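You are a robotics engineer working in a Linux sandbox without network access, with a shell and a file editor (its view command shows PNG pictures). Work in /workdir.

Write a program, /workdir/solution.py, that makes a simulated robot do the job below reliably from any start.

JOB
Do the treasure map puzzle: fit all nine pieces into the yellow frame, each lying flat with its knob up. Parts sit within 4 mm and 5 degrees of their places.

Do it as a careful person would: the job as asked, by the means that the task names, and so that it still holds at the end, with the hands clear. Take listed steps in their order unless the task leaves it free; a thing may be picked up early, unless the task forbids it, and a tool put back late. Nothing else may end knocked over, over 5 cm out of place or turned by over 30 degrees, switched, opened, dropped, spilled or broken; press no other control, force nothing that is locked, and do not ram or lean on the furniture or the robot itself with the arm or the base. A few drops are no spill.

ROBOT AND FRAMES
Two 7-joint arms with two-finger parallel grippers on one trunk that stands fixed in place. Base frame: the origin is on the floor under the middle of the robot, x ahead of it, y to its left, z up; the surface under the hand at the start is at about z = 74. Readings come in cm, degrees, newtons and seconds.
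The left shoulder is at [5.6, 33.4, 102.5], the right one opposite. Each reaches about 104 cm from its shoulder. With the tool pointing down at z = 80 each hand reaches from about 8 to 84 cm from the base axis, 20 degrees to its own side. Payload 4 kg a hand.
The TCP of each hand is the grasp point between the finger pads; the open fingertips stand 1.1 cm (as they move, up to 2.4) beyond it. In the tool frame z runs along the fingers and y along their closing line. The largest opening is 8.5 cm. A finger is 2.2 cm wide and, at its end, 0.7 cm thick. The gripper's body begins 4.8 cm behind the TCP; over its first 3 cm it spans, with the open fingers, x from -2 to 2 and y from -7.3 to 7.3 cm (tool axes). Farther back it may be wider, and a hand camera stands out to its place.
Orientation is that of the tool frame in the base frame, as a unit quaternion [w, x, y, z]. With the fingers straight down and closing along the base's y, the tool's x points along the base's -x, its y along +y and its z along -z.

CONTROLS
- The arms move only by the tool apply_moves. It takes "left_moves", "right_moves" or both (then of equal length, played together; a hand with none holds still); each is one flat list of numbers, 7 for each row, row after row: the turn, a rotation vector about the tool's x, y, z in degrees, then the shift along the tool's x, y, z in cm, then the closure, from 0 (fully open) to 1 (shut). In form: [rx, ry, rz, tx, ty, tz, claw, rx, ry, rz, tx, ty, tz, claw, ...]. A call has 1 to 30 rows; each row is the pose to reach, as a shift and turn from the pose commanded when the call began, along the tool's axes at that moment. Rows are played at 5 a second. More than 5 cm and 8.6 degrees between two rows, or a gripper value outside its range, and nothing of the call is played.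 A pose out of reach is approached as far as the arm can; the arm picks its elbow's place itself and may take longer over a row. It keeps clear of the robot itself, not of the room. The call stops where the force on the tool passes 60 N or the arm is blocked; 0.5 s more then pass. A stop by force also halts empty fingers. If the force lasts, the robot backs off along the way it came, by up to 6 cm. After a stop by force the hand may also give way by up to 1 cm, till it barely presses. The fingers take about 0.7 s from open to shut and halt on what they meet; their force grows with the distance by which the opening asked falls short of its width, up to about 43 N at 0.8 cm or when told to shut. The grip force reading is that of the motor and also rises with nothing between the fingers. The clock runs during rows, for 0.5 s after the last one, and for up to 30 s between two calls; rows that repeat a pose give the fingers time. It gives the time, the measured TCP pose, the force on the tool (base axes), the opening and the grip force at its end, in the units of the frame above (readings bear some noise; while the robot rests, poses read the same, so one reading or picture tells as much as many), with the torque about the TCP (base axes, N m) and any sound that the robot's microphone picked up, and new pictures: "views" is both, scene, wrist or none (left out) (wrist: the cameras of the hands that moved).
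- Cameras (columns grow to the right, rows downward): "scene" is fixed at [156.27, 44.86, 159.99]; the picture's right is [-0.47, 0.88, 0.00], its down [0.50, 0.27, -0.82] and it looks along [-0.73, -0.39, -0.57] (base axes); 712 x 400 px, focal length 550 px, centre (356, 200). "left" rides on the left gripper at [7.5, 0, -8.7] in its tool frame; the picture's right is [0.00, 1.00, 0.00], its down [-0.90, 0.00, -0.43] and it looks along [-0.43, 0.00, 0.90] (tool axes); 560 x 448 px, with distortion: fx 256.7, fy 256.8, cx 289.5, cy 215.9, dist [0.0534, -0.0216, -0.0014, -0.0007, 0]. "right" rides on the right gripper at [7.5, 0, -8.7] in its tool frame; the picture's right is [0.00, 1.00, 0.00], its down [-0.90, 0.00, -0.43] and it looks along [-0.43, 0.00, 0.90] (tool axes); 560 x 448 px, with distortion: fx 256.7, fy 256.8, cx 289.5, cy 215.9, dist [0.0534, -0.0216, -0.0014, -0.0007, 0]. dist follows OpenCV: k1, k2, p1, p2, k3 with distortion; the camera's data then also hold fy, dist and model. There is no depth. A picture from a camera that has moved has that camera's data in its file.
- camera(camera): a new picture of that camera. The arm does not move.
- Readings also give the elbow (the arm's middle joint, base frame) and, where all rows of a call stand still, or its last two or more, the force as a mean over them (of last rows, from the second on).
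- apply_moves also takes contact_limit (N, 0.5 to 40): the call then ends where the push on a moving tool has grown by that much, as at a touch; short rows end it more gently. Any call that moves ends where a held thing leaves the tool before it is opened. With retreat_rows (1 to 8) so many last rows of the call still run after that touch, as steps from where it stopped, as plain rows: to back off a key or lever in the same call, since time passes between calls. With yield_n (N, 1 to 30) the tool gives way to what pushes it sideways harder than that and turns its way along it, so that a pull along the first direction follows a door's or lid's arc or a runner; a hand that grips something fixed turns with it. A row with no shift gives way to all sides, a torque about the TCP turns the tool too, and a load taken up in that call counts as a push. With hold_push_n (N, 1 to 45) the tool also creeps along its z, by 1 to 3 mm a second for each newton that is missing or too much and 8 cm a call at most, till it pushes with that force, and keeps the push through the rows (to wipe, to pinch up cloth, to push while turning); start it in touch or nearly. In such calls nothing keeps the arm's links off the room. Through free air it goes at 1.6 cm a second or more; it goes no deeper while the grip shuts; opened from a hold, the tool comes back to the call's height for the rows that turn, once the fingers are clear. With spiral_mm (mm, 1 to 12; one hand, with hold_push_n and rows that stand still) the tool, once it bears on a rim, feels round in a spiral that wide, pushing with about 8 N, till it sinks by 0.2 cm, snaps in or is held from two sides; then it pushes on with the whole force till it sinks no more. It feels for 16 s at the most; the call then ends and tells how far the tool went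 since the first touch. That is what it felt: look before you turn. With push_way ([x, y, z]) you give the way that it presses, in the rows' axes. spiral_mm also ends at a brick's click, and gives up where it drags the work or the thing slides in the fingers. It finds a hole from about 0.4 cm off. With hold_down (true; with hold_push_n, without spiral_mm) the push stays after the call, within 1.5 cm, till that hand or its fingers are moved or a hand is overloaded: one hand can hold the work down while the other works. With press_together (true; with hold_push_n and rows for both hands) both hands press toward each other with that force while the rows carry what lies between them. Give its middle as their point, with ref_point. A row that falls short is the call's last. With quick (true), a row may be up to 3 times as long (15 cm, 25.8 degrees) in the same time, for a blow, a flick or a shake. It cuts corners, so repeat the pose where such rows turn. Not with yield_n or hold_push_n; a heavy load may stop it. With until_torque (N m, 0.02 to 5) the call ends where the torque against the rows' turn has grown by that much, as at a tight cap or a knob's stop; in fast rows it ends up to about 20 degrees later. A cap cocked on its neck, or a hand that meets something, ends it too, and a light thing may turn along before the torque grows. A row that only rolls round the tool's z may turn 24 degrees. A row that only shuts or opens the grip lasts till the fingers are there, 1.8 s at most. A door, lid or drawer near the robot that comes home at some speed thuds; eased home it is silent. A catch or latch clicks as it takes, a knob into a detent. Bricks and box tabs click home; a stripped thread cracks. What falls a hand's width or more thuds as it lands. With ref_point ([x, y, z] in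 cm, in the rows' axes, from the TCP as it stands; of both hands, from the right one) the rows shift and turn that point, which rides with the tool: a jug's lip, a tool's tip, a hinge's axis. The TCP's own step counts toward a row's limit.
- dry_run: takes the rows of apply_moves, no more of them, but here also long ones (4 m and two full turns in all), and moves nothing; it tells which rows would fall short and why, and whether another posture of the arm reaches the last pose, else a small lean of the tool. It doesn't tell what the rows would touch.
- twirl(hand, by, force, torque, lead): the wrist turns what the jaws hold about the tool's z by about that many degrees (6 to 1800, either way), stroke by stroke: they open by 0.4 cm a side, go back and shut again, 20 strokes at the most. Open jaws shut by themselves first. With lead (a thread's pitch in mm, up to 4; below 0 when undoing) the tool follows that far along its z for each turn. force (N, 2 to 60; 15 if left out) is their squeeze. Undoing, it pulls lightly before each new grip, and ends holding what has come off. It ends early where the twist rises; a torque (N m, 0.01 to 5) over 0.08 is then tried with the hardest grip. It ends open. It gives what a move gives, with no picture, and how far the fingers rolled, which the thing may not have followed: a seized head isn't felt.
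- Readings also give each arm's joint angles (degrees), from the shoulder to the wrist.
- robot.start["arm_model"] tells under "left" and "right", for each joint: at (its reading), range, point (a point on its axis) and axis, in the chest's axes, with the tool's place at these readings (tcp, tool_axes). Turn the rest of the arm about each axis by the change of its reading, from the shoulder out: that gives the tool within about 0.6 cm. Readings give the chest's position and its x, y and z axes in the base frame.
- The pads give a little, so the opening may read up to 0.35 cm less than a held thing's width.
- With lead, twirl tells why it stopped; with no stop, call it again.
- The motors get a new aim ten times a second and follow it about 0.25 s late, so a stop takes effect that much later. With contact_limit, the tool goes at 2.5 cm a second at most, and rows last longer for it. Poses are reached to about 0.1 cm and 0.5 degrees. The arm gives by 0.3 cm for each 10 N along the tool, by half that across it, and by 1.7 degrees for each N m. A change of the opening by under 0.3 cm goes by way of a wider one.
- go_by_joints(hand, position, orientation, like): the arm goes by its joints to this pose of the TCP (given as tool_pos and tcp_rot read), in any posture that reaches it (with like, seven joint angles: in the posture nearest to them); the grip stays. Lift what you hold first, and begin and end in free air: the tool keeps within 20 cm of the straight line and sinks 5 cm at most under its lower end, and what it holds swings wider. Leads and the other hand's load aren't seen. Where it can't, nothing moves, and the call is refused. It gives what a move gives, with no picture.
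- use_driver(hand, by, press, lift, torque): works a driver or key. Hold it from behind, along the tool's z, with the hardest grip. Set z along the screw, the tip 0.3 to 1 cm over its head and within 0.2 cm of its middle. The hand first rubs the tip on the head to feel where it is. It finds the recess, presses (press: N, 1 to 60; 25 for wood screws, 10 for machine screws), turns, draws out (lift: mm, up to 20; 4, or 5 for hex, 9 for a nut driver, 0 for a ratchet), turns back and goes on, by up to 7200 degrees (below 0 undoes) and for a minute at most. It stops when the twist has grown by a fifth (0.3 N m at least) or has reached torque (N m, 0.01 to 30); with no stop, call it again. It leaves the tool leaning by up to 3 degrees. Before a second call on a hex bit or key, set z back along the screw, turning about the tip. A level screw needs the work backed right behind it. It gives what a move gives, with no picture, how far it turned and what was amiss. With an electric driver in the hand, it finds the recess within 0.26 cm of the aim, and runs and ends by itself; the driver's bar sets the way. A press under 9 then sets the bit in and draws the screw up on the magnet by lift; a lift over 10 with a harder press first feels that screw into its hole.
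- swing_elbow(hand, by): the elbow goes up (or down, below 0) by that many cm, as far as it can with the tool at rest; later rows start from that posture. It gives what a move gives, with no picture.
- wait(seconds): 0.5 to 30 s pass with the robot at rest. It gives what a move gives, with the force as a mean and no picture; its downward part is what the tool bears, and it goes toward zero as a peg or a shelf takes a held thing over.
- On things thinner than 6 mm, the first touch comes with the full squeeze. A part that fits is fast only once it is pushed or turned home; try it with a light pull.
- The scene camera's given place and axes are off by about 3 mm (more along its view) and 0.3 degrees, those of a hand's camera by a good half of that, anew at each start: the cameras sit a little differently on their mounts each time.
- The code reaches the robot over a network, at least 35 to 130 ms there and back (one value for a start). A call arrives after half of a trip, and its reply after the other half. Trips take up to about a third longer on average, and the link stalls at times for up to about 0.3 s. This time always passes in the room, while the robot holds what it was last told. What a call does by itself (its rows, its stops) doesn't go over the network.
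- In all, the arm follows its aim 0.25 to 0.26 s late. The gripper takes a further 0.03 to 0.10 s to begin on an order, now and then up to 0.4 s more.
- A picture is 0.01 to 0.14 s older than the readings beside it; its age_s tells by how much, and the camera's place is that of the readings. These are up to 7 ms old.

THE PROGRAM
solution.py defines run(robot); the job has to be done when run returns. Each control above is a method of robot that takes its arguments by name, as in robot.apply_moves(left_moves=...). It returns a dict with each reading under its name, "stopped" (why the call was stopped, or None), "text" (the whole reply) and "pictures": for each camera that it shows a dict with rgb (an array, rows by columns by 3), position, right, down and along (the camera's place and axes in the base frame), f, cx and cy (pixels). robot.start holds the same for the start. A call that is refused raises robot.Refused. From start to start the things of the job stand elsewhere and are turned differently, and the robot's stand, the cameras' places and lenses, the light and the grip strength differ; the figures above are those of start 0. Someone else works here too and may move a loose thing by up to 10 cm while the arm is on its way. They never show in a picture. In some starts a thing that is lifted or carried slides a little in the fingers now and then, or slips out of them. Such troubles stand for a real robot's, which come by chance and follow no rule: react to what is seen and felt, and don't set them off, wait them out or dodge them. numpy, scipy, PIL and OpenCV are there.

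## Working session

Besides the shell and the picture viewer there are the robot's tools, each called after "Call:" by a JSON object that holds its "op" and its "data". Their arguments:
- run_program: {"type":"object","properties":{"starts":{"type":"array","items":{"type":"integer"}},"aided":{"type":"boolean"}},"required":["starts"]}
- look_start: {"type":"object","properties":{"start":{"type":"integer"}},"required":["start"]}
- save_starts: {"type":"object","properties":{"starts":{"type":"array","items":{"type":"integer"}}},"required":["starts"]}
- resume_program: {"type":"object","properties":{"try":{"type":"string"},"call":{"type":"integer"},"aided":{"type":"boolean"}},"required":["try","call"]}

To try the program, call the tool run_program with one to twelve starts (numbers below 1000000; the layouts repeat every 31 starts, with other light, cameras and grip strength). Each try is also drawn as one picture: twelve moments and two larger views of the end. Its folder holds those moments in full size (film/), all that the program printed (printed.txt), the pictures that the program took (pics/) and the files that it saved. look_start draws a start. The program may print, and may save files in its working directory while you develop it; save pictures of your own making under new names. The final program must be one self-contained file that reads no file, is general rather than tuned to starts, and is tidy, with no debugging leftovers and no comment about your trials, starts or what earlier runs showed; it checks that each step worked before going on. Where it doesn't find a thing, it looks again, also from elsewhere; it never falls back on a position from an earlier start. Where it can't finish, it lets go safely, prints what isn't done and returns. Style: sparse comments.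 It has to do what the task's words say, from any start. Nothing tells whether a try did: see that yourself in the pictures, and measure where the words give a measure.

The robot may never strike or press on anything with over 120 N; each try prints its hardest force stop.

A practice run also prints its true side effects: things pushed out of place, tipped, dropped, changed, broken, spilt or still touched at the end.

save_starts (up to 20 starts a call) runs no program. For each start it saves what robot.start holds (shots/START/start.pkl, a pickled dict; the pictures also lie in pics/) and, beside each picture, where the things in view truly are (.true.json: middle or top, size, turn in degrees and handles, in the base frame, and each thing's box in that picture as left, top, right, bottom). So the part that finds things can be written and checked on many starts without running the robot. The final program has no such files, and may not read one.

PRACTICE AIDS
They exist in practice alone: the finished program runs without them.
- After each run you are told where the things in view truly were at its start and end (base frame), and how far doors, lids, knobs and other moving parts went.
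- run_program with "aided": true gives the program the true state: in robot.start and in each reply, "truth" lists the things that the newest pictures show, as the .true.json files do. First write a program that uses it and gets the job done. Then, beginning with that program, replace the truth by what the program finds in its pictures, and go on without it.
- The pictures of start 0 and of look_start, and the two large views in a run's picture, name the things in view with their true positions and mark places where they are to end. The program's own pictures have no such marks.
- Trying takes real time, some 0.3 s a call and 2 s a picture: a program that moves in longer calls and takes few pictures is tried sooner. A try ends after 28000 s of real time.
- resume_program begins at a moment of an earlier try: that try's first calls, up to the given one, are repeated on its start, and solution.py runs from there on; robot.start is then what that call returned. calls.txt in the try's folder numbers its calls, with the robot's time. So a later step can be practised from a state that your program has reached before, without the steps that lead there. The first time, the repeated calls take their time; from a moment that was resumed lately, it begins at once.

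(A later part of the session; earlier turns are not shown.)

View /workdir/tmp/a.png

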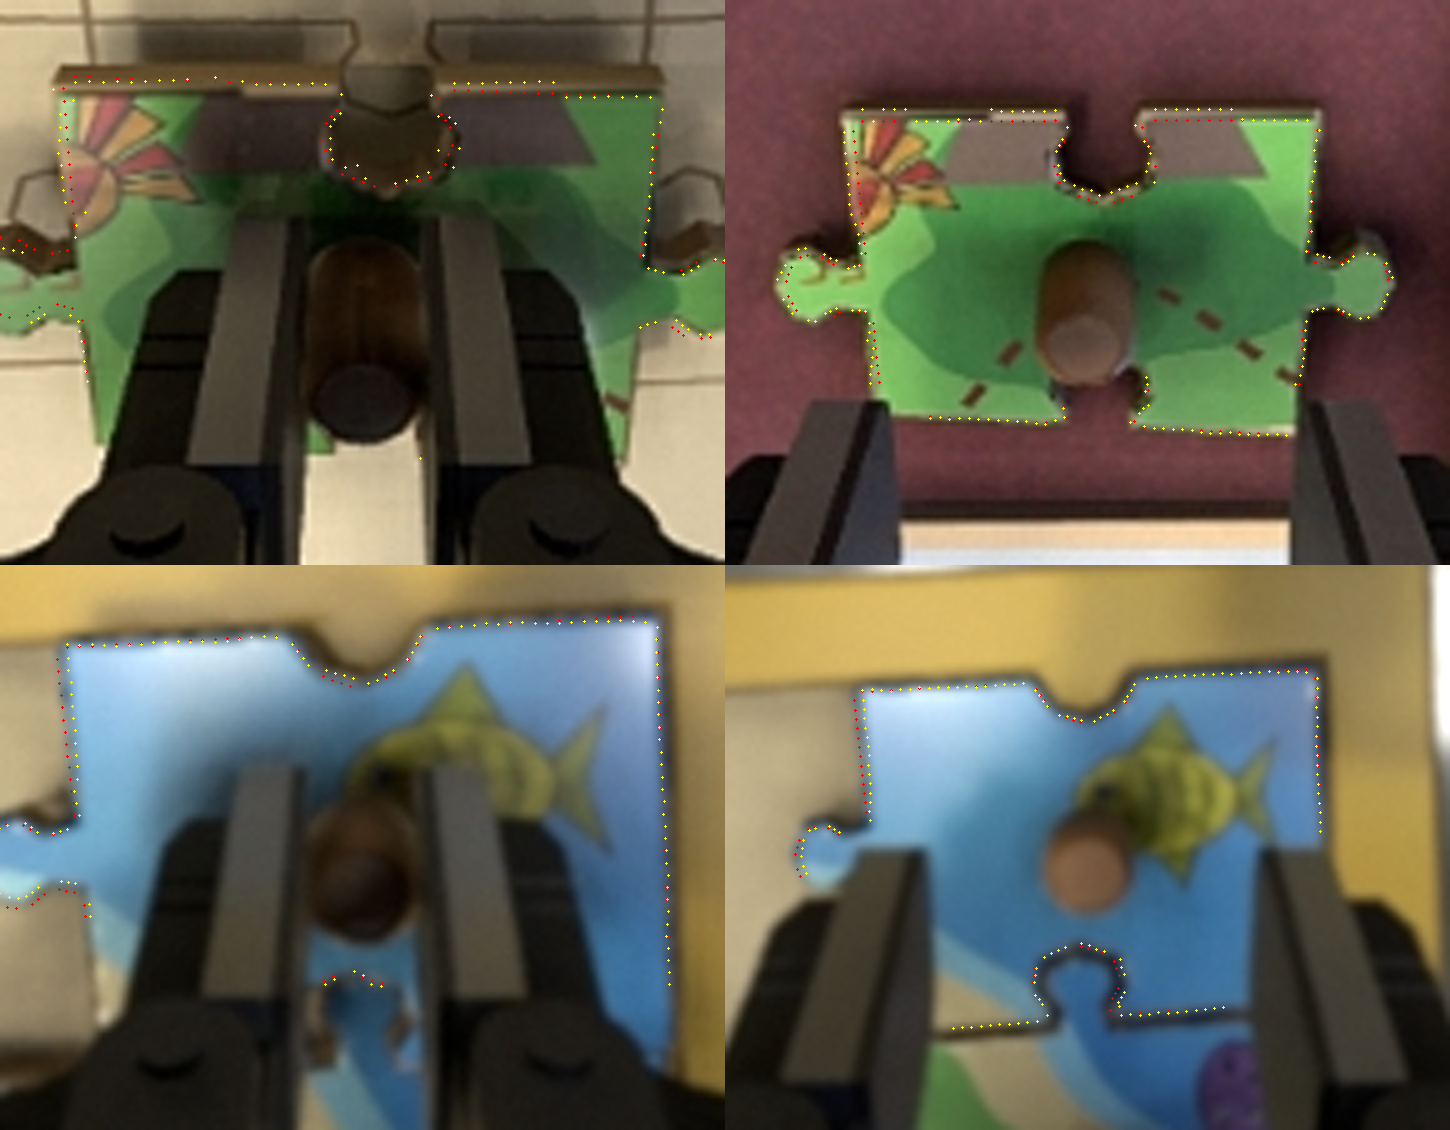

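```bash
cd /workdir && ls -la . src tmp runs && cat src/a_geom.py
```

```text
.:
total 40
drwxr-xr-x  8 agent agent 4096 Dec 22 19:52 .
drwxr-xr-x 22 root  root  4096 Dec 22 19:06 ..
drwxr-xr-x  2 agent agent 4096 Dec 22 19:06 pics
drwxr-xr-x  7 agent agent 4096 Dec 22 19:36 runs
drwxr-xr-x 33 agent agent 4096 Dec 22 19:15 shots
-rw-r--r--  1 agent agent 4513 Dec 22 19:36 solution.py
drwxr-xr-x  2 agent agent 4096 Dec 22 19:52 src
drwxr-xr-x  3 agent agent 4096 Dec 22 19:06 start0
drwxr-xr-x  2 agent agent 4096 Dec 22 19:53 tmp

runs:
total 28
drwxr-xr-x 7 agent agent 4096 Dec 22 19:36 .
drwxr-xr-x 8 agent agent 4096 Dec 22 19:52 ..
drwxr-xr-x 3 agent agent 4096 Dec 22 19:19 003_start5
drwxr-xr-x 4 agent agent 4096 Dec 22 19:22 004_start0
drwxr-xr-x 4 agent agent 4096 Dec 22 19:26 005_start14
drwxr-xr-x 4 agent agent 4096 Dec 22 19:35 006_start14
drwxr-xr-x 4 agent agent 4096 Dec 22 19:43 007_start14

src:
total 28
drwxr-xr-x 2 agent agent 4096 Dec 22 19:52 .
drwxr-xr-x 8 agent agent 4096 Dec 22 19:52 ..
-rw-r--r-- 1 agent agent 6212 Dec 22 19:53 a_geom.py
-rw-r--r-- 1 agent agent 8806 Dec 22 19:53 b_vision.py

tmp:
total 4732
drwxr-xr-x 2 agent agent    4096 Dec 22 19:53 .
drwxr-xr-x 8 agent agent    4096 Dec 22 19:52 ..
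-rw-r--r-- 1 agent agent  197578 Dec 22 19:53 a.jpg
-rw-r--r-- 1 agent agent 1531982 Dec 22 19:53 a.png
-rw-r--r-- 1 agent agent  925957 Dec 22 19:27 b.png
-rw-r--r-- 1 agent agent    2173 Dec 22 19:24 base.py
-rw-r--r-- 1 agent agent  933401 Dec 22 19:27 c.png
-rw-r--r-- 1 agent agent     456 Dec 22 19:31 cells.py
-rw-r--r-- 1 agent agent     796 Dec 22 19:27 cut.pkl
-rw-r--r-- 1 agent agent    4595 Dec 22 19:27 fitcut.py
-rw-r--r-- 1 agent agent    1611 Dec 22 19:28 fitpiece.py
-rw-r--r-- 1 agent agent    2442 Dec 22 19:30 fp2.py
-rw-r--r-- 1 agent agent     345 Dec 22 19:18 ld.py
-rw-r--r-- 1 agent agent     457 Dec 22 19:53 m14.pkl
-rw-r--r-- 1 agent agent  563079 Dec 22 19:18 sc0.jpg
-rw-r--r-- 1 agent agent  610570 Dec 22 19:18 sc1.jpg
-rw-r--r-- 1 agent agent    1317 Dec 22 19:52 t1.py
-rw-r--r-- 1 agent agent    2610 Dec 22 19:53 t2.py
-rw-r--r-- 1 agent agent    1749 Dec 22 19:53 t3.py
-rw-r--r-- 1 agent agent     990 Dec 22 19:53 t4.py
-rw-r--r-- 1 agent agent     812 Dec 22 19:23 vis.py
"""Fits the nine knobbed pieces of the treasure map puzzle into the yellow frame.

Lengths are in cm, angles in degrees, poses are 4x4 matrices in the base frame.
"""
from collections import namedtuple
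from functools import lru_cache
from itertools import product

import cv2
import numpy as np
from scipy.ndimage import gaussian_filter1d, maximum_filter
from scipy.spatial.transform import Rotation

# The puzzle's cut in the frame's axes: the corners of the 3 x 3 cells, and how far along each
# side its tab sits (the sign tells whether it bulges to the right or left, 0 is a plain side).
CORNERS = np.array([
    [(-9.35, -7.08), (-3.42, -7.08), (3.02, -7.08), (9.35, -7.08)],
    [(-9.35, -2.31), (-3.03, -2.16), (2.74, -2.68), (9.35, -2.43)],
    [(-9.35, 2.41), (-2.94, 2.14), (2.87, 1.98), (9.35, 2.17)],
    [(-9.35, 7.08), (-3.10, 7.08), (2.70, 7.08), (9.35, 7.08)]])
TABS_ALONG_X = [[-0.504, -0.550, 0], [0.488, -0.523, 0.487], [-0.465, 0.542, -0.438], [0, 0, 0.502]]
TABS_ALONG_Y = [[0, 0.545, -0.570, -0.486], [0, -0.457, 0.502, 0], [0.469, 0.476, -0.525, 0]]
HALF_TAB = [(0.43, 0), (0.36, 0.26), (0.58, 0.56), (0.48, 0.92), (0, 1.10)]
HALF_BUMP = [(0.71, 0), (0.44, 0.44), (0, 0.63)]
FRAME_HALF = np.array([10.9, 8.6])
PLAY = 0.07
THICKNESS, KNOB_HEIGHT, KNOB_RADIUS = 0.6, 1.9, 0.6
TABLE, TRAY_FLOOR, FRAME_FLOOR, FRAME_TOP = 74.0, 0.8, 0.72, 1.4
CELLS = list(product(range(3), range(3)))
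UP = np.array([0.0, 0.0, 1.0])


class Setback(Exception):
    """A step did not work; the job may still go on."""


def turn(vector):
    return Rotation.from_rotvec(vector, degrees=True).as_matrix()


def turn_vector(matrix):
    return Rotation.from_matrix(matrix).as_rotvec(degrees=True)


def pose(position, axes=np.eye(3)):
    T = np.eye(4)
    T[:3, :3], T[:3, 3] = axes, position
    return T


def nudge(T, change):
    """Shifts a pose by change[:3] and turns it about its own origin by change[3:]."""
    return pose(T[:3, 3] + change[:3], turn(change[3:]) @ T[:3, :3])


def raised(T, height):
    return pose(T[:3, 3] + height * UP, T[:3, :3])


def transform(T, points):
    return points @ T[:3, :3].T + T[:3, 3]


def heading(T):
    return np.degrees(np.arctan2(-T[0, 1], T[1, 1]))


def slant(T):
    return np.degrees(np.arccos(min(1.0, abs(T[2, 2]))))


def wrap(angle):
    return (angle + 180) % 360 - 180


def unit(vectors):
    return vectors / np.linalg.norm(vectors, axis=-1, keepdims=True)


def apart(A, B):
    return np.linalg.norm(A[:2, 3] - B[:2, 3])


def at_height(points, z):
    return np.concatenate([points, np.full(points.shape[:-1] + (1,), z)], axis=-1)


def cut_line(a, b):
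    """The cut from corner a to its neighbour b."""
    if a > b:
        return cut_line(b, a)[::-1]
    along_x = a[0] == b[0]
    tab = (TABS_ALONG_X if along_x else TABS_ALONG_Y)[a[0]][a[1]]
    start, end = CORNERS[a], CORNERS[b]
    if not tab:
        return np.array([start, end])
    half = np.array(HALF_BUMP if a[0 if along_x else 1] in (0, 3) else HALF_TAB)
    profile = np.vstack([half * (-1, 1), half[-2::-1]])
    t = unit(end - start)
    axes = np.array([t, np.sign(tab) * np.array([t[1], -t[0]])])
    return np.vstack([start, start + abs(tab) * (end - start) + profile @ axes, end])


def ring(corners, inset):
    """The closed outline through these corners, counterclockwise, drawn in by inset."""
    points = np.vstack([cut_line(a, b)[:-1] for a, b in zip(corners, corners[1:] + corners[:1])])
    inward = unit(np.roll(points, -1, axis=0) - points) @ np.array([[0, 1], [-1, 0]])
    before = np.roll(inward, 1, axis=0)
    points = points + inset * (inward + before) / (1 + (inward * before).sum(1))[:, None]
    return np.vstack([points, points[:1]])


def edge_points(line, z, spacing, printed=False):
    """Rows of (point, normal to the line's right, whether it is a printed line)."""
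    rows = []
    for a, b in zip(line, line[1:]):
        length, t = np.linalg.norm(b - a), unit(b - a)
        count = max(1, round(length / spacing))
        for along in 0.06 + (np.arange(count) + 0.5) / count * (length - 0.12):
            rows.append([*(a + along * t), z, t[1], -t[0], 0, printed])
    return np.array(rows)


class Piece:
    """Its origin is the foot of the knob, which stands on the centroid."""

    def __init__(self, cell):
        j, i = self.cell = cell
        outline = ring([(j, i), (j, i + 1), (j + 1, i + 1), (j + 1, i)], PLAY)
        moments = cv2.moments(outline.astype(np.float32))
        knob = np.array([moments['m10'], moments['m01']]) / moments['m00']
        self.home = pose([*knob, FRAME_FLOOR + THICKNESS - FRAME_TOP])
        self.outline = outline - knob
        self.face = [self.outline]
        self.edges = edge_points(self.outline, 0, 0.14)
        self.has_knob, self.grain, self.turn_step = True, 0.15, 4

    @staticmethod
    def colour(rgb):
        """How much a pixel looks like the map's sea or grass."""
        cool = rgb[..., 1:].max(-1)
        return np.clip(((cool - rgb[..., 0]) / (cool + 10) - 0.15) / 0.2, 0, 1)


class Frame:
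    """Its origin is its middle, level with its top; the lines of covered cells are left out."""

    def __init__(self, covered=()):
        border = ([(0, i) for i in range(3)] + [(j, 3) for j in range(3)]
                  + [(3, i) for i in (3, 2, 1)] + [(j, 0) for j in (3, 2, 1)])
        opening = ring(border, -PLAY)[::-1]
        self.outline = FRAME_HALF * np.array([(1, 1), (-1, 1), (-1, -1), (1, -1), (1, 1)])
        self.face = [self.outline, opening]
        edges = [edge_points(line, 0, 0.25) for line in self.face]
        for j, i in CELLS:
            for other, end in (((j - 1, i), (j, i + 1)), ((j, i - 1), (j + 1, i))):
                if min(other) >= 0 and other not in covered and (j, i) not in covered:
                    edges.append(edge_points(cut_line((j, i), end), -THICKNESS, 0.25, True))
        self.edges = np.vstack(edges)
        self.has_knob, self.grain, self.turn_step = False, 0.3, 3

    @staticmethod
    def colour(rgb):
        """How yellow a pixel is."""
        return np.clip(((rgb[..., :2].min(-1) - rgb[..., 2]) / (rgb[..., 0] + 10) - 0.25) / 0.15, 0, 1)


PIECES = [Piece(cell) for cell in CELLS]
EMPTY_FRAME = Frame()
```

```bash
cd /workdir && cat src/b_vision.py
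```

```text
Trace = namedtuple('Trace', 'points pixels across found seen')
Match = namedtuple('Match', 'shape pose quality seen')


def fingertip(opening):
    """How far the fingertips stand beyond the TCP."""
    return np.sqrt(5.7 ** 2 - (opening / 2 - 0.55) ** 2) - 3.3


class View:
    """A picture with its camera; mount is the camera's true pose in its stated one."""

    def __init__(self, picture, mount=np.eye(4), opening=None):
        self.rgb = picture['rgb'].astype(np.float32)
        axes = np.column_stack([picture['right'], picture['down'], picture['along']])
        self.stated = pose(picture['position'], axes)
        self.camera = self.stated @ mount
        self.focal = np.array([picture['f'], picture.get('fy', picture['f'])])
        self.centre = np.array([picture['cx'], picture['cy']])
        self.distortion = picture.get('dist', np.zeros(5))
        self.free = np.zeros(self.rgb.shape[:2], np.float32)
        self.free[4:-4, 4:-4] = 1
        if opening is not None:
            self.mask_gripper(opening)

    def mask_gripper(self, opening):
        tool = self.camera @ np.linalg.inv(CAMERA_IN_TOOL)
        inner, tip = opening / 2 - 0.08, fingertip(opening)
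        slices = [(1.1, inner, inner + 0.8, tip + 0.05), (1.1, inner, inner + 1.5, tip - 2.0),
                  (1.2, inner, inner + 1.7, tip - 3.7), (1.4, inner - 0.2, inner + 3.8, tip - 4.4),
                  (1.5, inner / 2, 5.3 + inner / 2, -4.6), (2.4, 0, 7.3, -4.8), (3.7, 0, 7.3, -7.5)]
        for side, pair in product((-1, 1), zip(slices, slices[1:])):
            corners = np.array([(sign * x, side * y, z) for x, *ys, z in pair for y in ys for sign in (-1, 1)])
            hull = cv2.convexHull(self.project(transform(tool, corners)).astype(np.int32))
            cv2.fillConvexPoly(self.free, hull, 0)

    def project(self, points, camera=None):
        camera = self.camera if camera is None else camera
        local = (points - camera[:3, 3]) @ camera[:3, :3]
        depth = np.maximum(local[..., 2], 0.01)
        x, y = np.clip(local[..., 0] / depth, -1.8, 1.8), np.clip(local[..., 1] / depth, -1.5, 1.5)
        k1, k2, p1, p2, k3 = self.distortion
        r = x * x + y * y
        gain = 1 + np.minimum(r, 2.5) * (k1 + np.minimum(r, 2.5) * (k2 + np.minimum(r, 2.5) * k3))
        bent = np.stack([x * gain + 2 * p1 * x * y + p2 * (r + 2 * x * x),
                         y * gain + p1 * (r + 2 * y * y) + 2 * p2 * x * y], axis=-1)
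        return bent * self.focal + self.centre

    @staticmethod
    def sample(image, pixels):
        return cv2.remap(image, pixels.astype(np.float32), None, cv2.INTER_LINEAR)

    def flatten(self, plane, radius, grain):
        """The picture as it lies in a square of the plane, and where that is in plain view."""
        ticks = np.arange(-round(radius / grain), round(radius / grain) + 1) * grain
        pixels = self.project(transform(plane, at_height(np.dstack(np.meshgrid(ticks, ticks)), 0)))
        return self.sample(cv2.GaussianBlur(self.rgb, (0, 0), 0.8), pixels), self.sample(self.free, pixels) > 0.99

    def trace(self, shape, T, reach):
        """Looks for each edge point of the shape within reach pixels of where T puts it."""
        points, normals, printed = shape.edges[:, :3], shape.edges[:, 3:6], shape.edges[:, 6] > 0
        pixels = self.project(transform(T, points))
        along = unit(self.project(transform(T, points + 0.05 * np.cross(UP, normals))) - pixels + 1e-9)
        across = along @ np.array([[0, 1], [-1, 0]])
        steps = np.arange(-reach - 2, reach + 2.1, 0.25)
        lines = pixels[:, None] + across[:, None] * steps[:, None]
        seen = self.sample(self.free, lines[:, [len(steps) // 2 + k for k in (-8, 0, 8)]]).min(1) > 0.99
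        if shape.has_knob:
            eye = transform(np.linalg.inv(T), self.camera[:3, 3])
            for height in np.linspace(0.3, KNOB_HEIGHT, 5):
                sight = points + (eye - points) * height / eye[2]
                seen &= np.hypot(sight[:, 0], sight[:, 1]) > KNOB_RADIUS + 0.15
        profile = sum(self.sample(self.rgb, lines + k * along[:, None]) for k in (-0.8, 0, 0.8)) / 3
        slope = gaussian_filter1d(profile, 2.5, axis=1, order=1) * 4
        # Beyond a top edge comes a dark side wall wherever the camera can see that wall.
        wall = ((self.project(transform(T, points - THICKNESS * UP)) - pixels) * across).sum(1) > 1
        strength = np.linalg.norm(slope, axis=2) * np.where(slope.sum(2) < 0, 1, 0.6 * ~wall[:, None])
        strength[printed] = gaussian_filter1d(profile[printed].sum(2), 4, axis=1, order=2) * 16
        peak = (strength >= np.roll(strength, 1, 1)) & (strength > np.roll(strength, -1, 1))
        merit = strength * peak * (abs(steps) <= reach) * np.exp(-(steps / reach) ** 2)
        best, rows = merit.argmax(1), np.arange(len(points))
        found = seen & (merit[rows, best] > 0) & (strength[rows, best] > 0.03 * profile.max((1, 2)) + 1)
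        return Trace(points[found], lines[rows, best][found], across[found], found, seen)

    def misfit(self, trace, T, camera=None):
        return ((self.project(transform(T, trace.points), camera) - trace.pixels) * trace.across).sum(1)

    def fit(self, shape, start, leeway, reaches=(5, 3, 2)):
        """Lays the shape's edges on the picture's; leeway is how far start may be off."""
        change = np.zeros(6)
        for reach in reaches:
            trace = self.trace(shape, nudge(start, change), reach)
            change = solve(lambda c: self.misfit(trace, nudge(start, c)), change, leeway, reach / 4)
        T = nudge(start, change)
        agreement = np.exp(-0.5 * (self.misfit(trace, T) / 0.6) ** 2).sum()
        return Match(shape, T, agreement / max(trace.seen.sum(), 30), trace.seen.mean())

    def scan(self, shapes, plane, radius, yaws=None, count=3):
        """Rough poses of the shapes lying in the plane within radius of its origin, best first."""
        grain = shapes[0].grain
        margin = max(stamp_radius(shape) for shape in shapes) * grain
        rgb, free = self.flatten(plane, radius + margin, grain)
        shade = np.log(rgb + 20)
        gx, gy = cv2.Sobel(shade, -1, 1, 0), cv2.Sobel(shade, -1, 0, 1)
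        edge = np.dstack([(gx * gx - gy * gy).sum(2), (2 * gx * gy).sum(2)])
        edge /= np.linalg.norm(edge, axis=2, keepdims=True) + 0.4
        field = np.dstack([edge, shapes[0].colour(rgb)]) * cv2.erode(free.astype(np.float32), None)[..., None]
        hits = []
        for shape in shapes:
            angles = np.arange(0, 360, shape.turn_step) if yaws is None else yaws
            scores = np.array([cv2.matchTemplate(field, stamp(shape, int(a) % 360), cv2.TM_CCORR) for a in angles])
            for _ in range(count):
                a, row, column = np.unravel_index(scores.argmax(), scores.shape)
                xy = (np.array([column, row]) - scores.shape[1] // 2) * grain
                hits.append(Match(shape, plane @ pose([*xy, 0], turn(angles[a] * UP)), scores[a, row, column], 1))
                scores[abs(wrap(angles - angles[a])) < 25, max(0, row - 8):row + 9, max(0, column - 8):column + 9] = -1
        return sorted(hits, key=lambda hit: -hit.quality)


def stamp_radius(shape):
    return int(np.linalg.norm(shape.outline, axis=1).max() / shape.grain) + 2


@lru_cache(maxsize=None)
def stamp(shape, yaw):
    """A shape turned by yaw, as edge directions and face, for matching against a flattened picture."""
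    middle, axes = stamp_radius(shape), turn(yaw * UP)[:2, :2]
    image = np.zeros((2 * middle + 1, 2 * middle + 1, 3), np.float32)
    edges = shape.edges[shape.edges[:, 6] == 0]
    columns, rows = np.round(edges[:, :2] @ axes.T / shape.grain + middle).astype(int).T
    nx, ny = axes @ edges[:, 3:5].T
    np.add.at(image, (rows, columns), np.column_stack([nx * nx - ny * ny, 2 * nx * ny, 0 * nx]) / len(edges))
    face = np.zeros(image.shape[:2], np.float32)
    cv2.fillPoly(face, [np.round(line @ axes.T / shape.grain + middle).astype(np.int32) for line in shape.face], 1)
    image[..., 2] = 0.3 * face / face.sum()
    return image


def solve(misfit, change, leeway, tolerance):
    """Least squares that shrugs off outliers and keeps the change small against leeway."""
    prior = np.diag(1 / np.square(np.maximum(leeway, 1e-4)))
    residual = misfit(change)
    slopes = np.column_stack([(misfit(change + step) - residual) / 0.01 for step in np.eye(len(change)) * 0.01])
    delta = np.zeros(len(change))
    for _ in range(8):
        weights = 1 / (1 + ((residual + slopes @ delta) / tolerance) ** 2) ** 2
        weighted = slopes.T * weights
        delta = -np.linalg.solve(weighted @ slopes + prior, weighted @ residual + prior @ change)
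    return change + delta


CAMERA_IN_TOOL = pose([7.5, 0, -8.7], turn([0, -25.5, 0]) @ turn([0, 0, 90]))
```

```bash
cd /workdir && for f in tmp/ld.py tmp/base.py tmp/t1.py tmp/t2.py tmp/t3.py tmp/t4.py; do echo "#### $f"; cat $f; done; echo; echo '#### aided'; cat runs/006_start14/solution.py
```

```text
#### tmp/ld.py
import json,pickle
def things(s):
    T={}
    for c in ['scene','left','right']:
        for t in json.load(open(f'/workdir/shots/{s}/pics/000_{c}.true.json'))['things']:
            T[(t['name'],tuple(t.get('centre',t.get('top',()))))]=t
    return list(T.values())
def start(s): return pickle.load(open(f'/workdir/shots/{s}/start.pkl','rb'))
#### tmp/base.py
import numpy as np, pickle, cv2
from scipy.spatial.transform import Rotation as Rot
DOWN=np.array([[-1.,0,0],[0,1,0],[0,0,-1]])
def Rz(d): return Rot.from_euler('z',d,degrees=True).as_matrix()
def Ry(d): return Rot.from_euler('y',d,degrees=True).as_matrix()
def ori(yaw,tilt): return Rz(yaw)@Ry(tilt)@DOWN
class Arm:
    def __init__(s,robot,side):
        s.r=robot; s.side=side; s.last=robot.start; s.claw=0.; s.yaw=0.; s.tilt=0.
        s.sh=np.array([6,33 if side=='left' else -33,102.5])
    def meas(s):
        q=s.last[s.side+'_tcp_rot']
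        return np.array(s.last[s.side+'_tool_pos'],float),Rot.from_quat([q[1],q[2],q[3],q[0]]).as_matrix()
    def stretch(s,p,yaw,tilt):
        return np.linalg.norm(np.array(p)-ori(yaw,tilt)[:,2]*30.95-s.sh)
    def go(s,p,yaw=None,tilt=None,claw=None,step=3.,turn=8.,hold=0,**kw):
        yaw=s.yaw if yaw is None else yaw; tilt=s.tilt if tilt is None else tilt
        p=np.array(p,float)
        claw=s.claw if claw is None else claw
        p0,R0=s.meas()
        n=max(1,int(np.ceil(max(np.linalg.norm(p-p0)/step,np.hypot(yaw-s.yaw,tilt-s.tilt)/(turn-.6)))))
        path=[(p0+(p-p0)*i/n,ori(s.yaw+(yaw-s.yaw)*i/n,s.tilt+(tilt-s.tilt)*i/n)) for i in list(range(1,n+1))+[n]*hold]
        while path:
            part,path=path[:20],path[20:]
            p0,R0=s.meas()
            rows=[]
            for q,R in part:
                rows+=list(Rot.from_matrix(R0.T@R).as_rotvec(degrees=True))+list(R0.T@(q-p0))+[claw]
            k=dict(kw)
            if path: k.pop('views',None)
            s.last=s.r.apply_moves(**{s.side+'_moves':[float(x) for x in rows]},**k)
            if s.last['stopped']: print('STOP',s.last['stopped']); break
        s.claw=claw; s.yaw=yaw; s.tilt=tilt
        return s.last
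    def rep(s,tag,p):
        q,R=s.meas()
        print(tag,s.side,np.round(p,2),'yaw',s.yaw,'tilt',s.tilt,'st %.1f'%s.stretch(p,s.yaw,s.tilt),'err',np.round(q-p,2),np.round(Rot.from_matrix(R@ori(s.yaw,s.tilt).T).as_rotvec(degrees=True),2),s.last[s.side+'_joint angles'],s.last[s.side+'_contact_force'],s.last[s.side+'_grip_width'],s.last['time'])
def save(name,rep):
    pickle.dump(rep,open(name+'.pkl','wb'))
#### tmp/t1.py
import sys; sys.path.insert(0,'/workdir/tmp')
from vis import ld,wr
exec(open('/workdir/src/a_geom.py').read()+open('/workdir/src/b_vision.py').read())
np.set_printoptions(precision=3,suppress=True,linewidth=200)
def getview(path,mounts={}):
    r=ld(path); side=[s for s in r['pictures'] if s!='scene'][0]
    return View(r['pictures'][side],mounts.get(side,np.eye(4)),r[side+'_grip_width']),r,side
def overlay(v,items,scale=1):
    im=v.rgb.copy(); im[v.free==0]=im[v.free==0]*.6+(70,0,70); im=cv2.resize(im,None,fx=scale,fy=scale,interpolation=cv2.INTER_CUBIC).clip(0,255).astype(np.uint8)
    for sh,T in items:
        for p in v.project(transform(T,sh.edges[:,:3])):
            x,y=np.round((p+.5)*scale-.5).astype(int)
            if 0<=y<im.shape[0] and 0<=x<im.shape[1]: im[y,x]=(255,0,0)
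    return im
if __name__=='__main__':
    print(CAMERA_IN_TOOL)
    print([stamp_radius(p) for p in PIECES],[len(p.edges) for p in PIECES],len(EMPTY_FRAME.edges))
    M={'right':nudge(np.eye(4),np.array([.12,.13,.54,-.19,.14,-.05]))}
    F=pose([54.7,-13.49,75.35],turn(-89.15*UP))
    ims=[overlay(getview('runs/006_start14/'+n+'.pkl',M)[0],[(EMPTY_FRAME,F)]) for n in ('cal_right0','p0_2hover','p3_4after','cal_left0','p7_2hover','p8_4after')]
    wr('tmp/a.jpg',np.vstack([np.hstack(ims[:3]),np.hstack(ims[3:])]))
#### tmp/t2.py
from t1 import *
import glob
def calib(paths,F,covered=(),mount=np.eye(4)):
    views=[getview(p)[0] for p in paths]; sh=Frame(covered)
    x=np.zeros(12); lee=np.array([.2,.2,.4,.2,.2,.2, 1,1,0,0,0,3])
    for reach in (9,6,3,2,2):
        for v in views: v.camera=v.stated@nudge(np.eye(4),x[:6])
        tr=[v.trace(sh,nudge(F,x[6:]),reach) for v in views]
        f=lambda c:np.concatenate([v.misfit(t,nudge(F,c[6:]),v.stated@nudge(np.eye(4),c[:6])) for v,t in zip(views,tr)])
        x=solve(f,x,lee,reach/4)
    for v in views: v.camera=v.stated@nudge(np.eye(4),x[:6])
    print(x[:6],nudge(F,x[6:])[:3,3],heading(nudge(F,x[6:])),np.median(abs(f(x))),[round(v.fit(sh,nudge(F,x[6:]),np.zeros(6),(2,)).quality,2) for v in views])
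    return nudge(np.eye(4),x[:6]),nudge(F,x[6:]),views,tr
if __name__=='__main__':
    F=pose([54.7,-13.49,75.4],turn(-89.15*UP))
    Mr,_,_,_=calib([f'runs/006_start14/cal_right{j}.pkl' for j in range(3)],F)
    Ml,_,_,_=calib([f'runs/006_start14/cal_left{j}.pkl' for j in range(3)],F,[(0,0),(1,0),(2,0),(1,1)])
    M,F2,views,tr=calib([f'runs/005_start14/v{j:02d}.pkl' for j in range(12)],F)
    pickle=__import__('pickle'); pickle.dump({'right':M,'left':Ml},open('tmp/m14.pkl','wb'))
    # residual model per edge group: offset + height
    E=EMPTY_FRAME.edges; groups={}
    P=E[:,:2]; outer=(abs(P[:,0])>10.8)|(abs(P[:,1])>8.5); pr=E[:,6]>0
    bump=~outer&~pr&(abs(P[:,0])<9.38)&(abs(P[:,1])<7.1)
    groups={'outer x':outer&(abs(P[:,0])>10.8),'outer y':outer&(abs(P[:,1])>8.5),'inner x':~outer&~pr&~bump&(abs(P[:,0])>9.38),'inner y':~outer&~pr&~bump&(abs(P[:,1])>7.1),'printed':pr}
    for k,c in enumerate([(-9.1,4.6),(6.04,6.9),(9.1,-4.8),(-6.36,-6.9),(.12,-6.9)]): groups['bump%d'%k]=bump&(np.linalg.norm(P-c,axis=1)<1)
    for name,g in groups.items():
        A=[];b=[]
        for v,t in zip(views,tr):
            r=v.misfit(t,F2); sel=g[t.found]; N=E[t.found,3:6]
            col=lambda d:(v.misfit(t._replace(points=t.points+.01*d),F2)-r)/.01
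            cols=[col(N),col(UP)] if 'bump' not in name else [col(N),col(np.array([1,0,0])),col(np.array([0,1,0]))]
            A.append(np.column_stack(cols)[sel]); b.append(r[sel])
        A=np.vstack(A); b=np.concatenate(b)
        x=solve(lambda c:A@c+b,np.zeros(A.shape[1]),np.ones(A.shape[1]),.5)
        print(name,len(b),x,np.median(abs(b)),np.median(abs(A@x+b)))
    ims=[overlay(getview('runs/006_start14/'+n+'.pkl',{'right':M,'left':Ml})[0],[])[200:] for n in ('cal_right0','p0_2hover','p3_4after','cal_left0','p7_2hover','p8_4after')]
    wr('tmp/a.jpg',np.vstack([np.hstack(ims[:3]),np.hstack(ims[3:])]))
#### tmp/t3.py
from t1 import *
import time
M=ld('tmp/m14.pkl')
SIZES=[(7.1,4.8),(6.4,5.6),(7.4,4.5),(6.3,6.6),(7.9,4.7),(6.5,6.7),(7.3,4.9),(5.9,6.0),(7.5,5.0)]
def truth(T):
    out={}
    for t in T:
        if t['name']=='puzzle piece':
            k=SIZES.index(tuple(t['size'][:2])); o=PIECES[k].outline; mid=(o.max(0)+o.min(0))/2; R=turn(t['yaw']*UP)
            out[k]=(pose(np.array(t['centre'])-R@np.r_[mid,0]-[0,0,.62],R),t['tilt'])
    return out
def err(T,G): return '%5.2f %5.2f %5.2f y%5.1f s%4.1f'%(*(T[:3,3]-G[:3,3]),wrap(heading(T)-heading(G)),slant(T))
if __name__=='__main__':
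    order=[4,0,3,6,1,2,5,8,7]
    for n,k in enumerate(order):
        v,r,side=getview(f'runs/006_start14/p{n}_0pre.pkl',M); G=truth(r['truth'])[k][0]
        t0=time.time(); hits=v.scan(PIECES,pose([*(G[:2,3]+[.3,-.2]),75.4]),1.2,count=2); t1=time.time()
        ms=[v.fit(h.shape,h.pose,np.array([.3,.3,.5,.5,.5,4])) for h in hits[:6]]
        print('pre',k,'%.1fs %.2fs'%(t1-t0,time.time()-t1),[(PIECES.index(h.shape),round(float(h.quality),2),round(float(m.quality),2)) for h,m in zip(hits,ms)],err(max(ms,key=lambda m:m.quality).pose,G))
    for st in ('1lift','2hover','3seat','4after'):
        for n,k in enumerate(order):
            v,r,side=getview(f'runs/006_start14/p{n}_{st}.pkl',M); G,tl=truth(r['truth'])[k]
            a=v.fit(PIECES[k],G,np.array([.2,.2,.05,.5,.5,2])); b=v.fit(PIECES[k],G,np.array([.3,.3,.4,5,5,3]))
            f=v.fit(Frame([CELLS[j] for j in order[:n+1]]),pose([54.7,-13.48,75.4],turn(-89.15*UP)),np.array([.3,.3,0,0,0,1]))
            print(st,k,'tilt',tl,'q %.2f seen %.2f'%(a.quality,a.seen),err(a.pose,G),'| q %.2f'%b.quality,err(b.pose,G),'| frame q %.2f seen %.2f'%(f.quality,f.seen),f.pose[:2,3],'%.2f'%heading(f.pose))
#### tmp/t4.py
from t3 import *
def zoom(v,sh,T,S=5,half=(72,56),reach=3):
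    c=np.round(v.project(T[:3,3])).astype(int); x0,y0=c-half
    im=cv2.getRectSubPix(v.rgb.astype(np.uint8),(2*half[0]+1,2*half[1]+1),(float(c[0]),float(c[1]))).astype(float)
    im=cv2.resize(im*min(2,220/np.percentile(im,98)),None,fx=S,fy=S,interpolation=cv2.INTER_CUBIC).clip(0,255).astype(np.uint8)
    t=v.trace(sh,T,reach)
    f=lambda p:tuple(np.round((p-(x0,y0)+.5)*S-.5).astype(int))
    for p in v.project(transform(T,sh.edges[t.seen,:3])): cv2.circle(im,f(p),1,(255,0,0),-1)
    for p in t.pixels: cv2.circle(im,f(p),1,(255,255,0),-1)
    return im
if __name__=='__main__':
    out=[]
    for nm,k in (('p0_2hover',4),('p0_0pre',4),('p7_2hover',8),('p7_4after',8)):
        v,r,side=getview(f'runs/006_start14/{nm}.pkl',M); G=truth(r['truth'])[k][0]
        a=v.fit(PIECES[k],G,np.array([.2,.2,.05,.5,.5,2])); out.append(zoom(v,PIECES[k],a.pose))
    wr('tmp/a.png',np.vstack([np.hstack(out[:2]),np.hstack(out[2:])]))

#### aided
import numpy as np, pickle, cv2
from scipy.spatial.transform import Rotation as Rot
DOWN=np.array([[-1.,0,0],[0,1,0],[0,0,-1]])
def Rz(d): return Rot.from_euler('z',d,degrees=True).as_matrix()
def Ry(d): return Rot.from_euler('y',d,degrees=True).as_matrix()
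def ori(yaw,tilt): return Rz(yaw)@Ry(tilt)@DOWN
class Arm:
    def __init__(s,robot,side):
        s.r=robot; s.side=side; s.last=robot.start; s.claw=0.; s.yaw=0.; s.tilt=0.
        s.sh=np.array([6,33 if side=='left' else -33,102.5])
    def meas(s):
        q=s.last[s.side+'_tcp_rot']
        return np.array(s.last[s.side+'_tool_pos'],float),Rot.from_quat([q[1],q[2],q[3],q[0]]).as_matrix()
    def stretch(s,p,yaw,tilt):
        return np.linalg.norm(np.array(p)-ori(yaw,tilt)[:,2]*30.95-s.sh)
    def go(s,p,yaw=None,tilt=None,claw=None,step=3.,turn=8.,hold=0,**kw):
        yaw=s.yaw if yaw is None else yaw; tilt=s.tilt if tilt is None else tilt
        p=np.array(p,float)
        claw=s.claw if claw is None else claw
        p0,R0=s.meas()
        n=max(1,int(np.ceil(max(np.linalg.norm(p-p0)/step,np.hypot(yaw-s.yaw,tilt-s.tilt)/(turn-.6)))))
        path=[(p0+(p-p0)*i/n,ori(s.yaw+(yaw-s.yaw)*i/n,s.tilt+(tilt-s.tilt)*i/n)) for i in list(range(1,n+1))+[n]*hold]
        while path:
            part,path=path[:20],path[20:]
            p0,R0=s.meas()
            rows=[]
            for q,R in part:
                rows+=list(Rot.from_matrix(R0.T@R).as_rotvec(degrees=True))+list(R0.T@(q-p0))+[claw]
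            k=dict(kw)
            if path: k.pop('views',None)
            s.last=s.r.apply_moves(**{s.side+'_moves':[float(x) for x in rows]},**k)
            if s.last['stopped']: print('STOP',s.last['stopped']); break
        s.claw=claw; s.yaw=yaw; s.tilt=tilt
        return s.last
    def rep(s,tag,p):
        q,R=s.meas()
        print(tag,s.side,np.round(p,2),'yaw',s.yaw,'tilt',s.tilt,'st %.1f'%s.stretch(p,s.yaw,s.tilt),'err',np.round(q-p,2),np.round(Rot.from_matrix(R@ori(s.yaw,s.tilt).T).as_rotvec(degrees=True),2),s.last[s.side+'_joint angles'],s.last[s.side+'_contact_force'],s.last[s.side+'_grip_width'],s.last['time'])
def save(name,rep):
    pickle.dump(rep,open(name+'.pkl','wb'))
CELLS=[([7.12, 4.81], [-5.73, -4.632], [-6.161, -4.656]), ([6.31, 5.64], [-0.197, -4.219], [-0.234, -4.675]), ([7.52, 4.52], [5.58, -4.758], [5.977, -4.858]), ([6.34, 6.6], [-6.172, 0.024], [-6.337, 0.031]), ([7.87, 4.69], [-0.094, -0.266], [-0.072, -0.186]), ([6.54, 6.69], [6.068, -0.248], [6.169, -0.242]), ([7.36, 4.82], [-5.659, 4.611], [-5.989, 4.731]), ([5.85, 6.03], [-0.115, 4.027], [-0.093, 4.48]), ([7.54, 5.0], [5.518, 4.539], [5.957, 4.618])]
def R2(d): return Rz(d)[:2,:2]
def run(robot):
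    T=robot.start['truth']
    fr=[t for t in T if t['name']=='puzzle frame'][0]
    arms={s:Arm(robot,s) for s in ('left','right')}
    c=np.array(fr['centre'][:2]); fy=fr['yaw']
    P=sorted([t for t in T if t['name']=='puzzle piece'],key=lambda t:t['centre'][1])
    def tcp(xy,z,yaw,tilt):
        s,co=np.sin(np.radians(tilt)),np.cos(np.radians(tilt))
        d=(.95-1.1*s)/co
        return np.array([*xy,z+1.8])+ori(yaw,tilt)[:,2]*(d-2.4)
    cur=None
    for n,t in enumerate(P):
        k=int(np.argmin([np.abs(np.array(s)-t['size'][:2]).sum() for s,_,_ in CELLS]))
        _,mid,cg=map(np.array,CELLS[k])
        src=np.array(t['centre'][:2])+R2(t['yaw'])@(cg-mid); dst=c+R2(fy)@cg
        side='left' if src[1]>c[1] else 'right'; a=arms[side]; sg=1 if side=='left' else -1
        if cur is not a:
            if cur: cur.go(cur.meas()[0]+[0,0,8]); cur.go([45,-40,98],tilt=0)
            else: arms['left'].go([45,40,100])
            a.last=robot.wait(seconds=.5)
            cur=a
            a.go([50,15*sg,92],180*sg,10)
            for j,(yaw,tilt,dx) in enumerate(((180,25,-5),(120,10,-3),(220,20,-3))):
                p=[c[0]+dx,c[1]+(4 if sg>0 else 0),86]
                save(f'cal_{side}{j}',a.go(p,yaw*sg,tilt,views='wrist',hold=1)); a.rep('cal',p)
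        best=None
        for tilt in (0,10,20):
          for y0 in range(0,360,5):
            for w in (-360,0,360):
                ya=sg*y0; yb=ya+(fy-t['yaw']+180)%360-180+w
                cost=abs(tilt-(0,10,20)[n%3])*3
                for xy,y in ((src,ya),(dst,yb)):
                    p=tcp(xy,74.8,y,tilt); az=np.degrees(np.arctan2(p[1]-a.sh[1],p[0]-6))
                    cost+=max(0,a.stretch(p,y,tilt)-69)*100+(abs(y-180*sg-az)/30)**2
                if best is None or cost<best[0]: best=(cost,tilt,ya,yb)
        _,tilt,ya,yb=best
        print('piece',n,k,np.round(src,2),np.round(dst,2),best)
        up=np.array([0,0,1.])
        def fine(p,tag):
            for _ in range(3):
                if np.abs(a.meas()[0]-p).max()<.03: break
                a.go(p); a.rep(tag+' fix',p)
        g=tcp(src,74.8,ya,tilt)
        save(f'p{n}_0pre',a.go(g+up*4,ya,tilt,claw=.55,views='wrist',hold=1)); a.rep('pre',g+up*4)
        a.go(g,step=1.5); a.rep('down',g); fine(g,'down')
        a.go(g,claw=1,hold=2); a.rep('grip',g); print(a.last[side+'_grasp_force'])
        save(f'p{n}_1lift',a.go(g+up*3.5,step=1.5,views='wrist')); a.rep('lift',g+up*3.5)
        h=tcp(dst,74.8,yb,tilt)
        a.go(h+up*3.5,yb); a.rep('over',h+up*3.5)
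        save(f'p{n}_2hover',a.go(h+up*.9,step=1.5,views='wrist')); a.rep('hover',h+up*.9); fine(h+up*.9,'hover')
        r=a.go(h-up*.15,step=.3,contact_limit=5,views='wrist'); a.rep('seat',h); save(f'p{n}_3seat',r)
        print([x for x in r['truth'] if x['name']=='puzzle piece' and np.linalg.norm(np.array(x['centre'][:2])-dst)<2], np.round(c+R2(fy)@mid,2))
        a.go(a.meas()[0],claw=.62,hold=2); a.rep('open',h)
        r=a.go(h+up*4,step=1.5,views='wrist'); save(f'p{n}_4after',r)
        print([x for x in r['truth'] if x['name']=='puzzle piece' and np.linalg.norm(np.array(x['centre'][:2])-dst)<2])
    a.go([c[0]-4,c[1]+2,87],180*sg,25,claw=0,views='both',hold=1); save('end',a.last)
```

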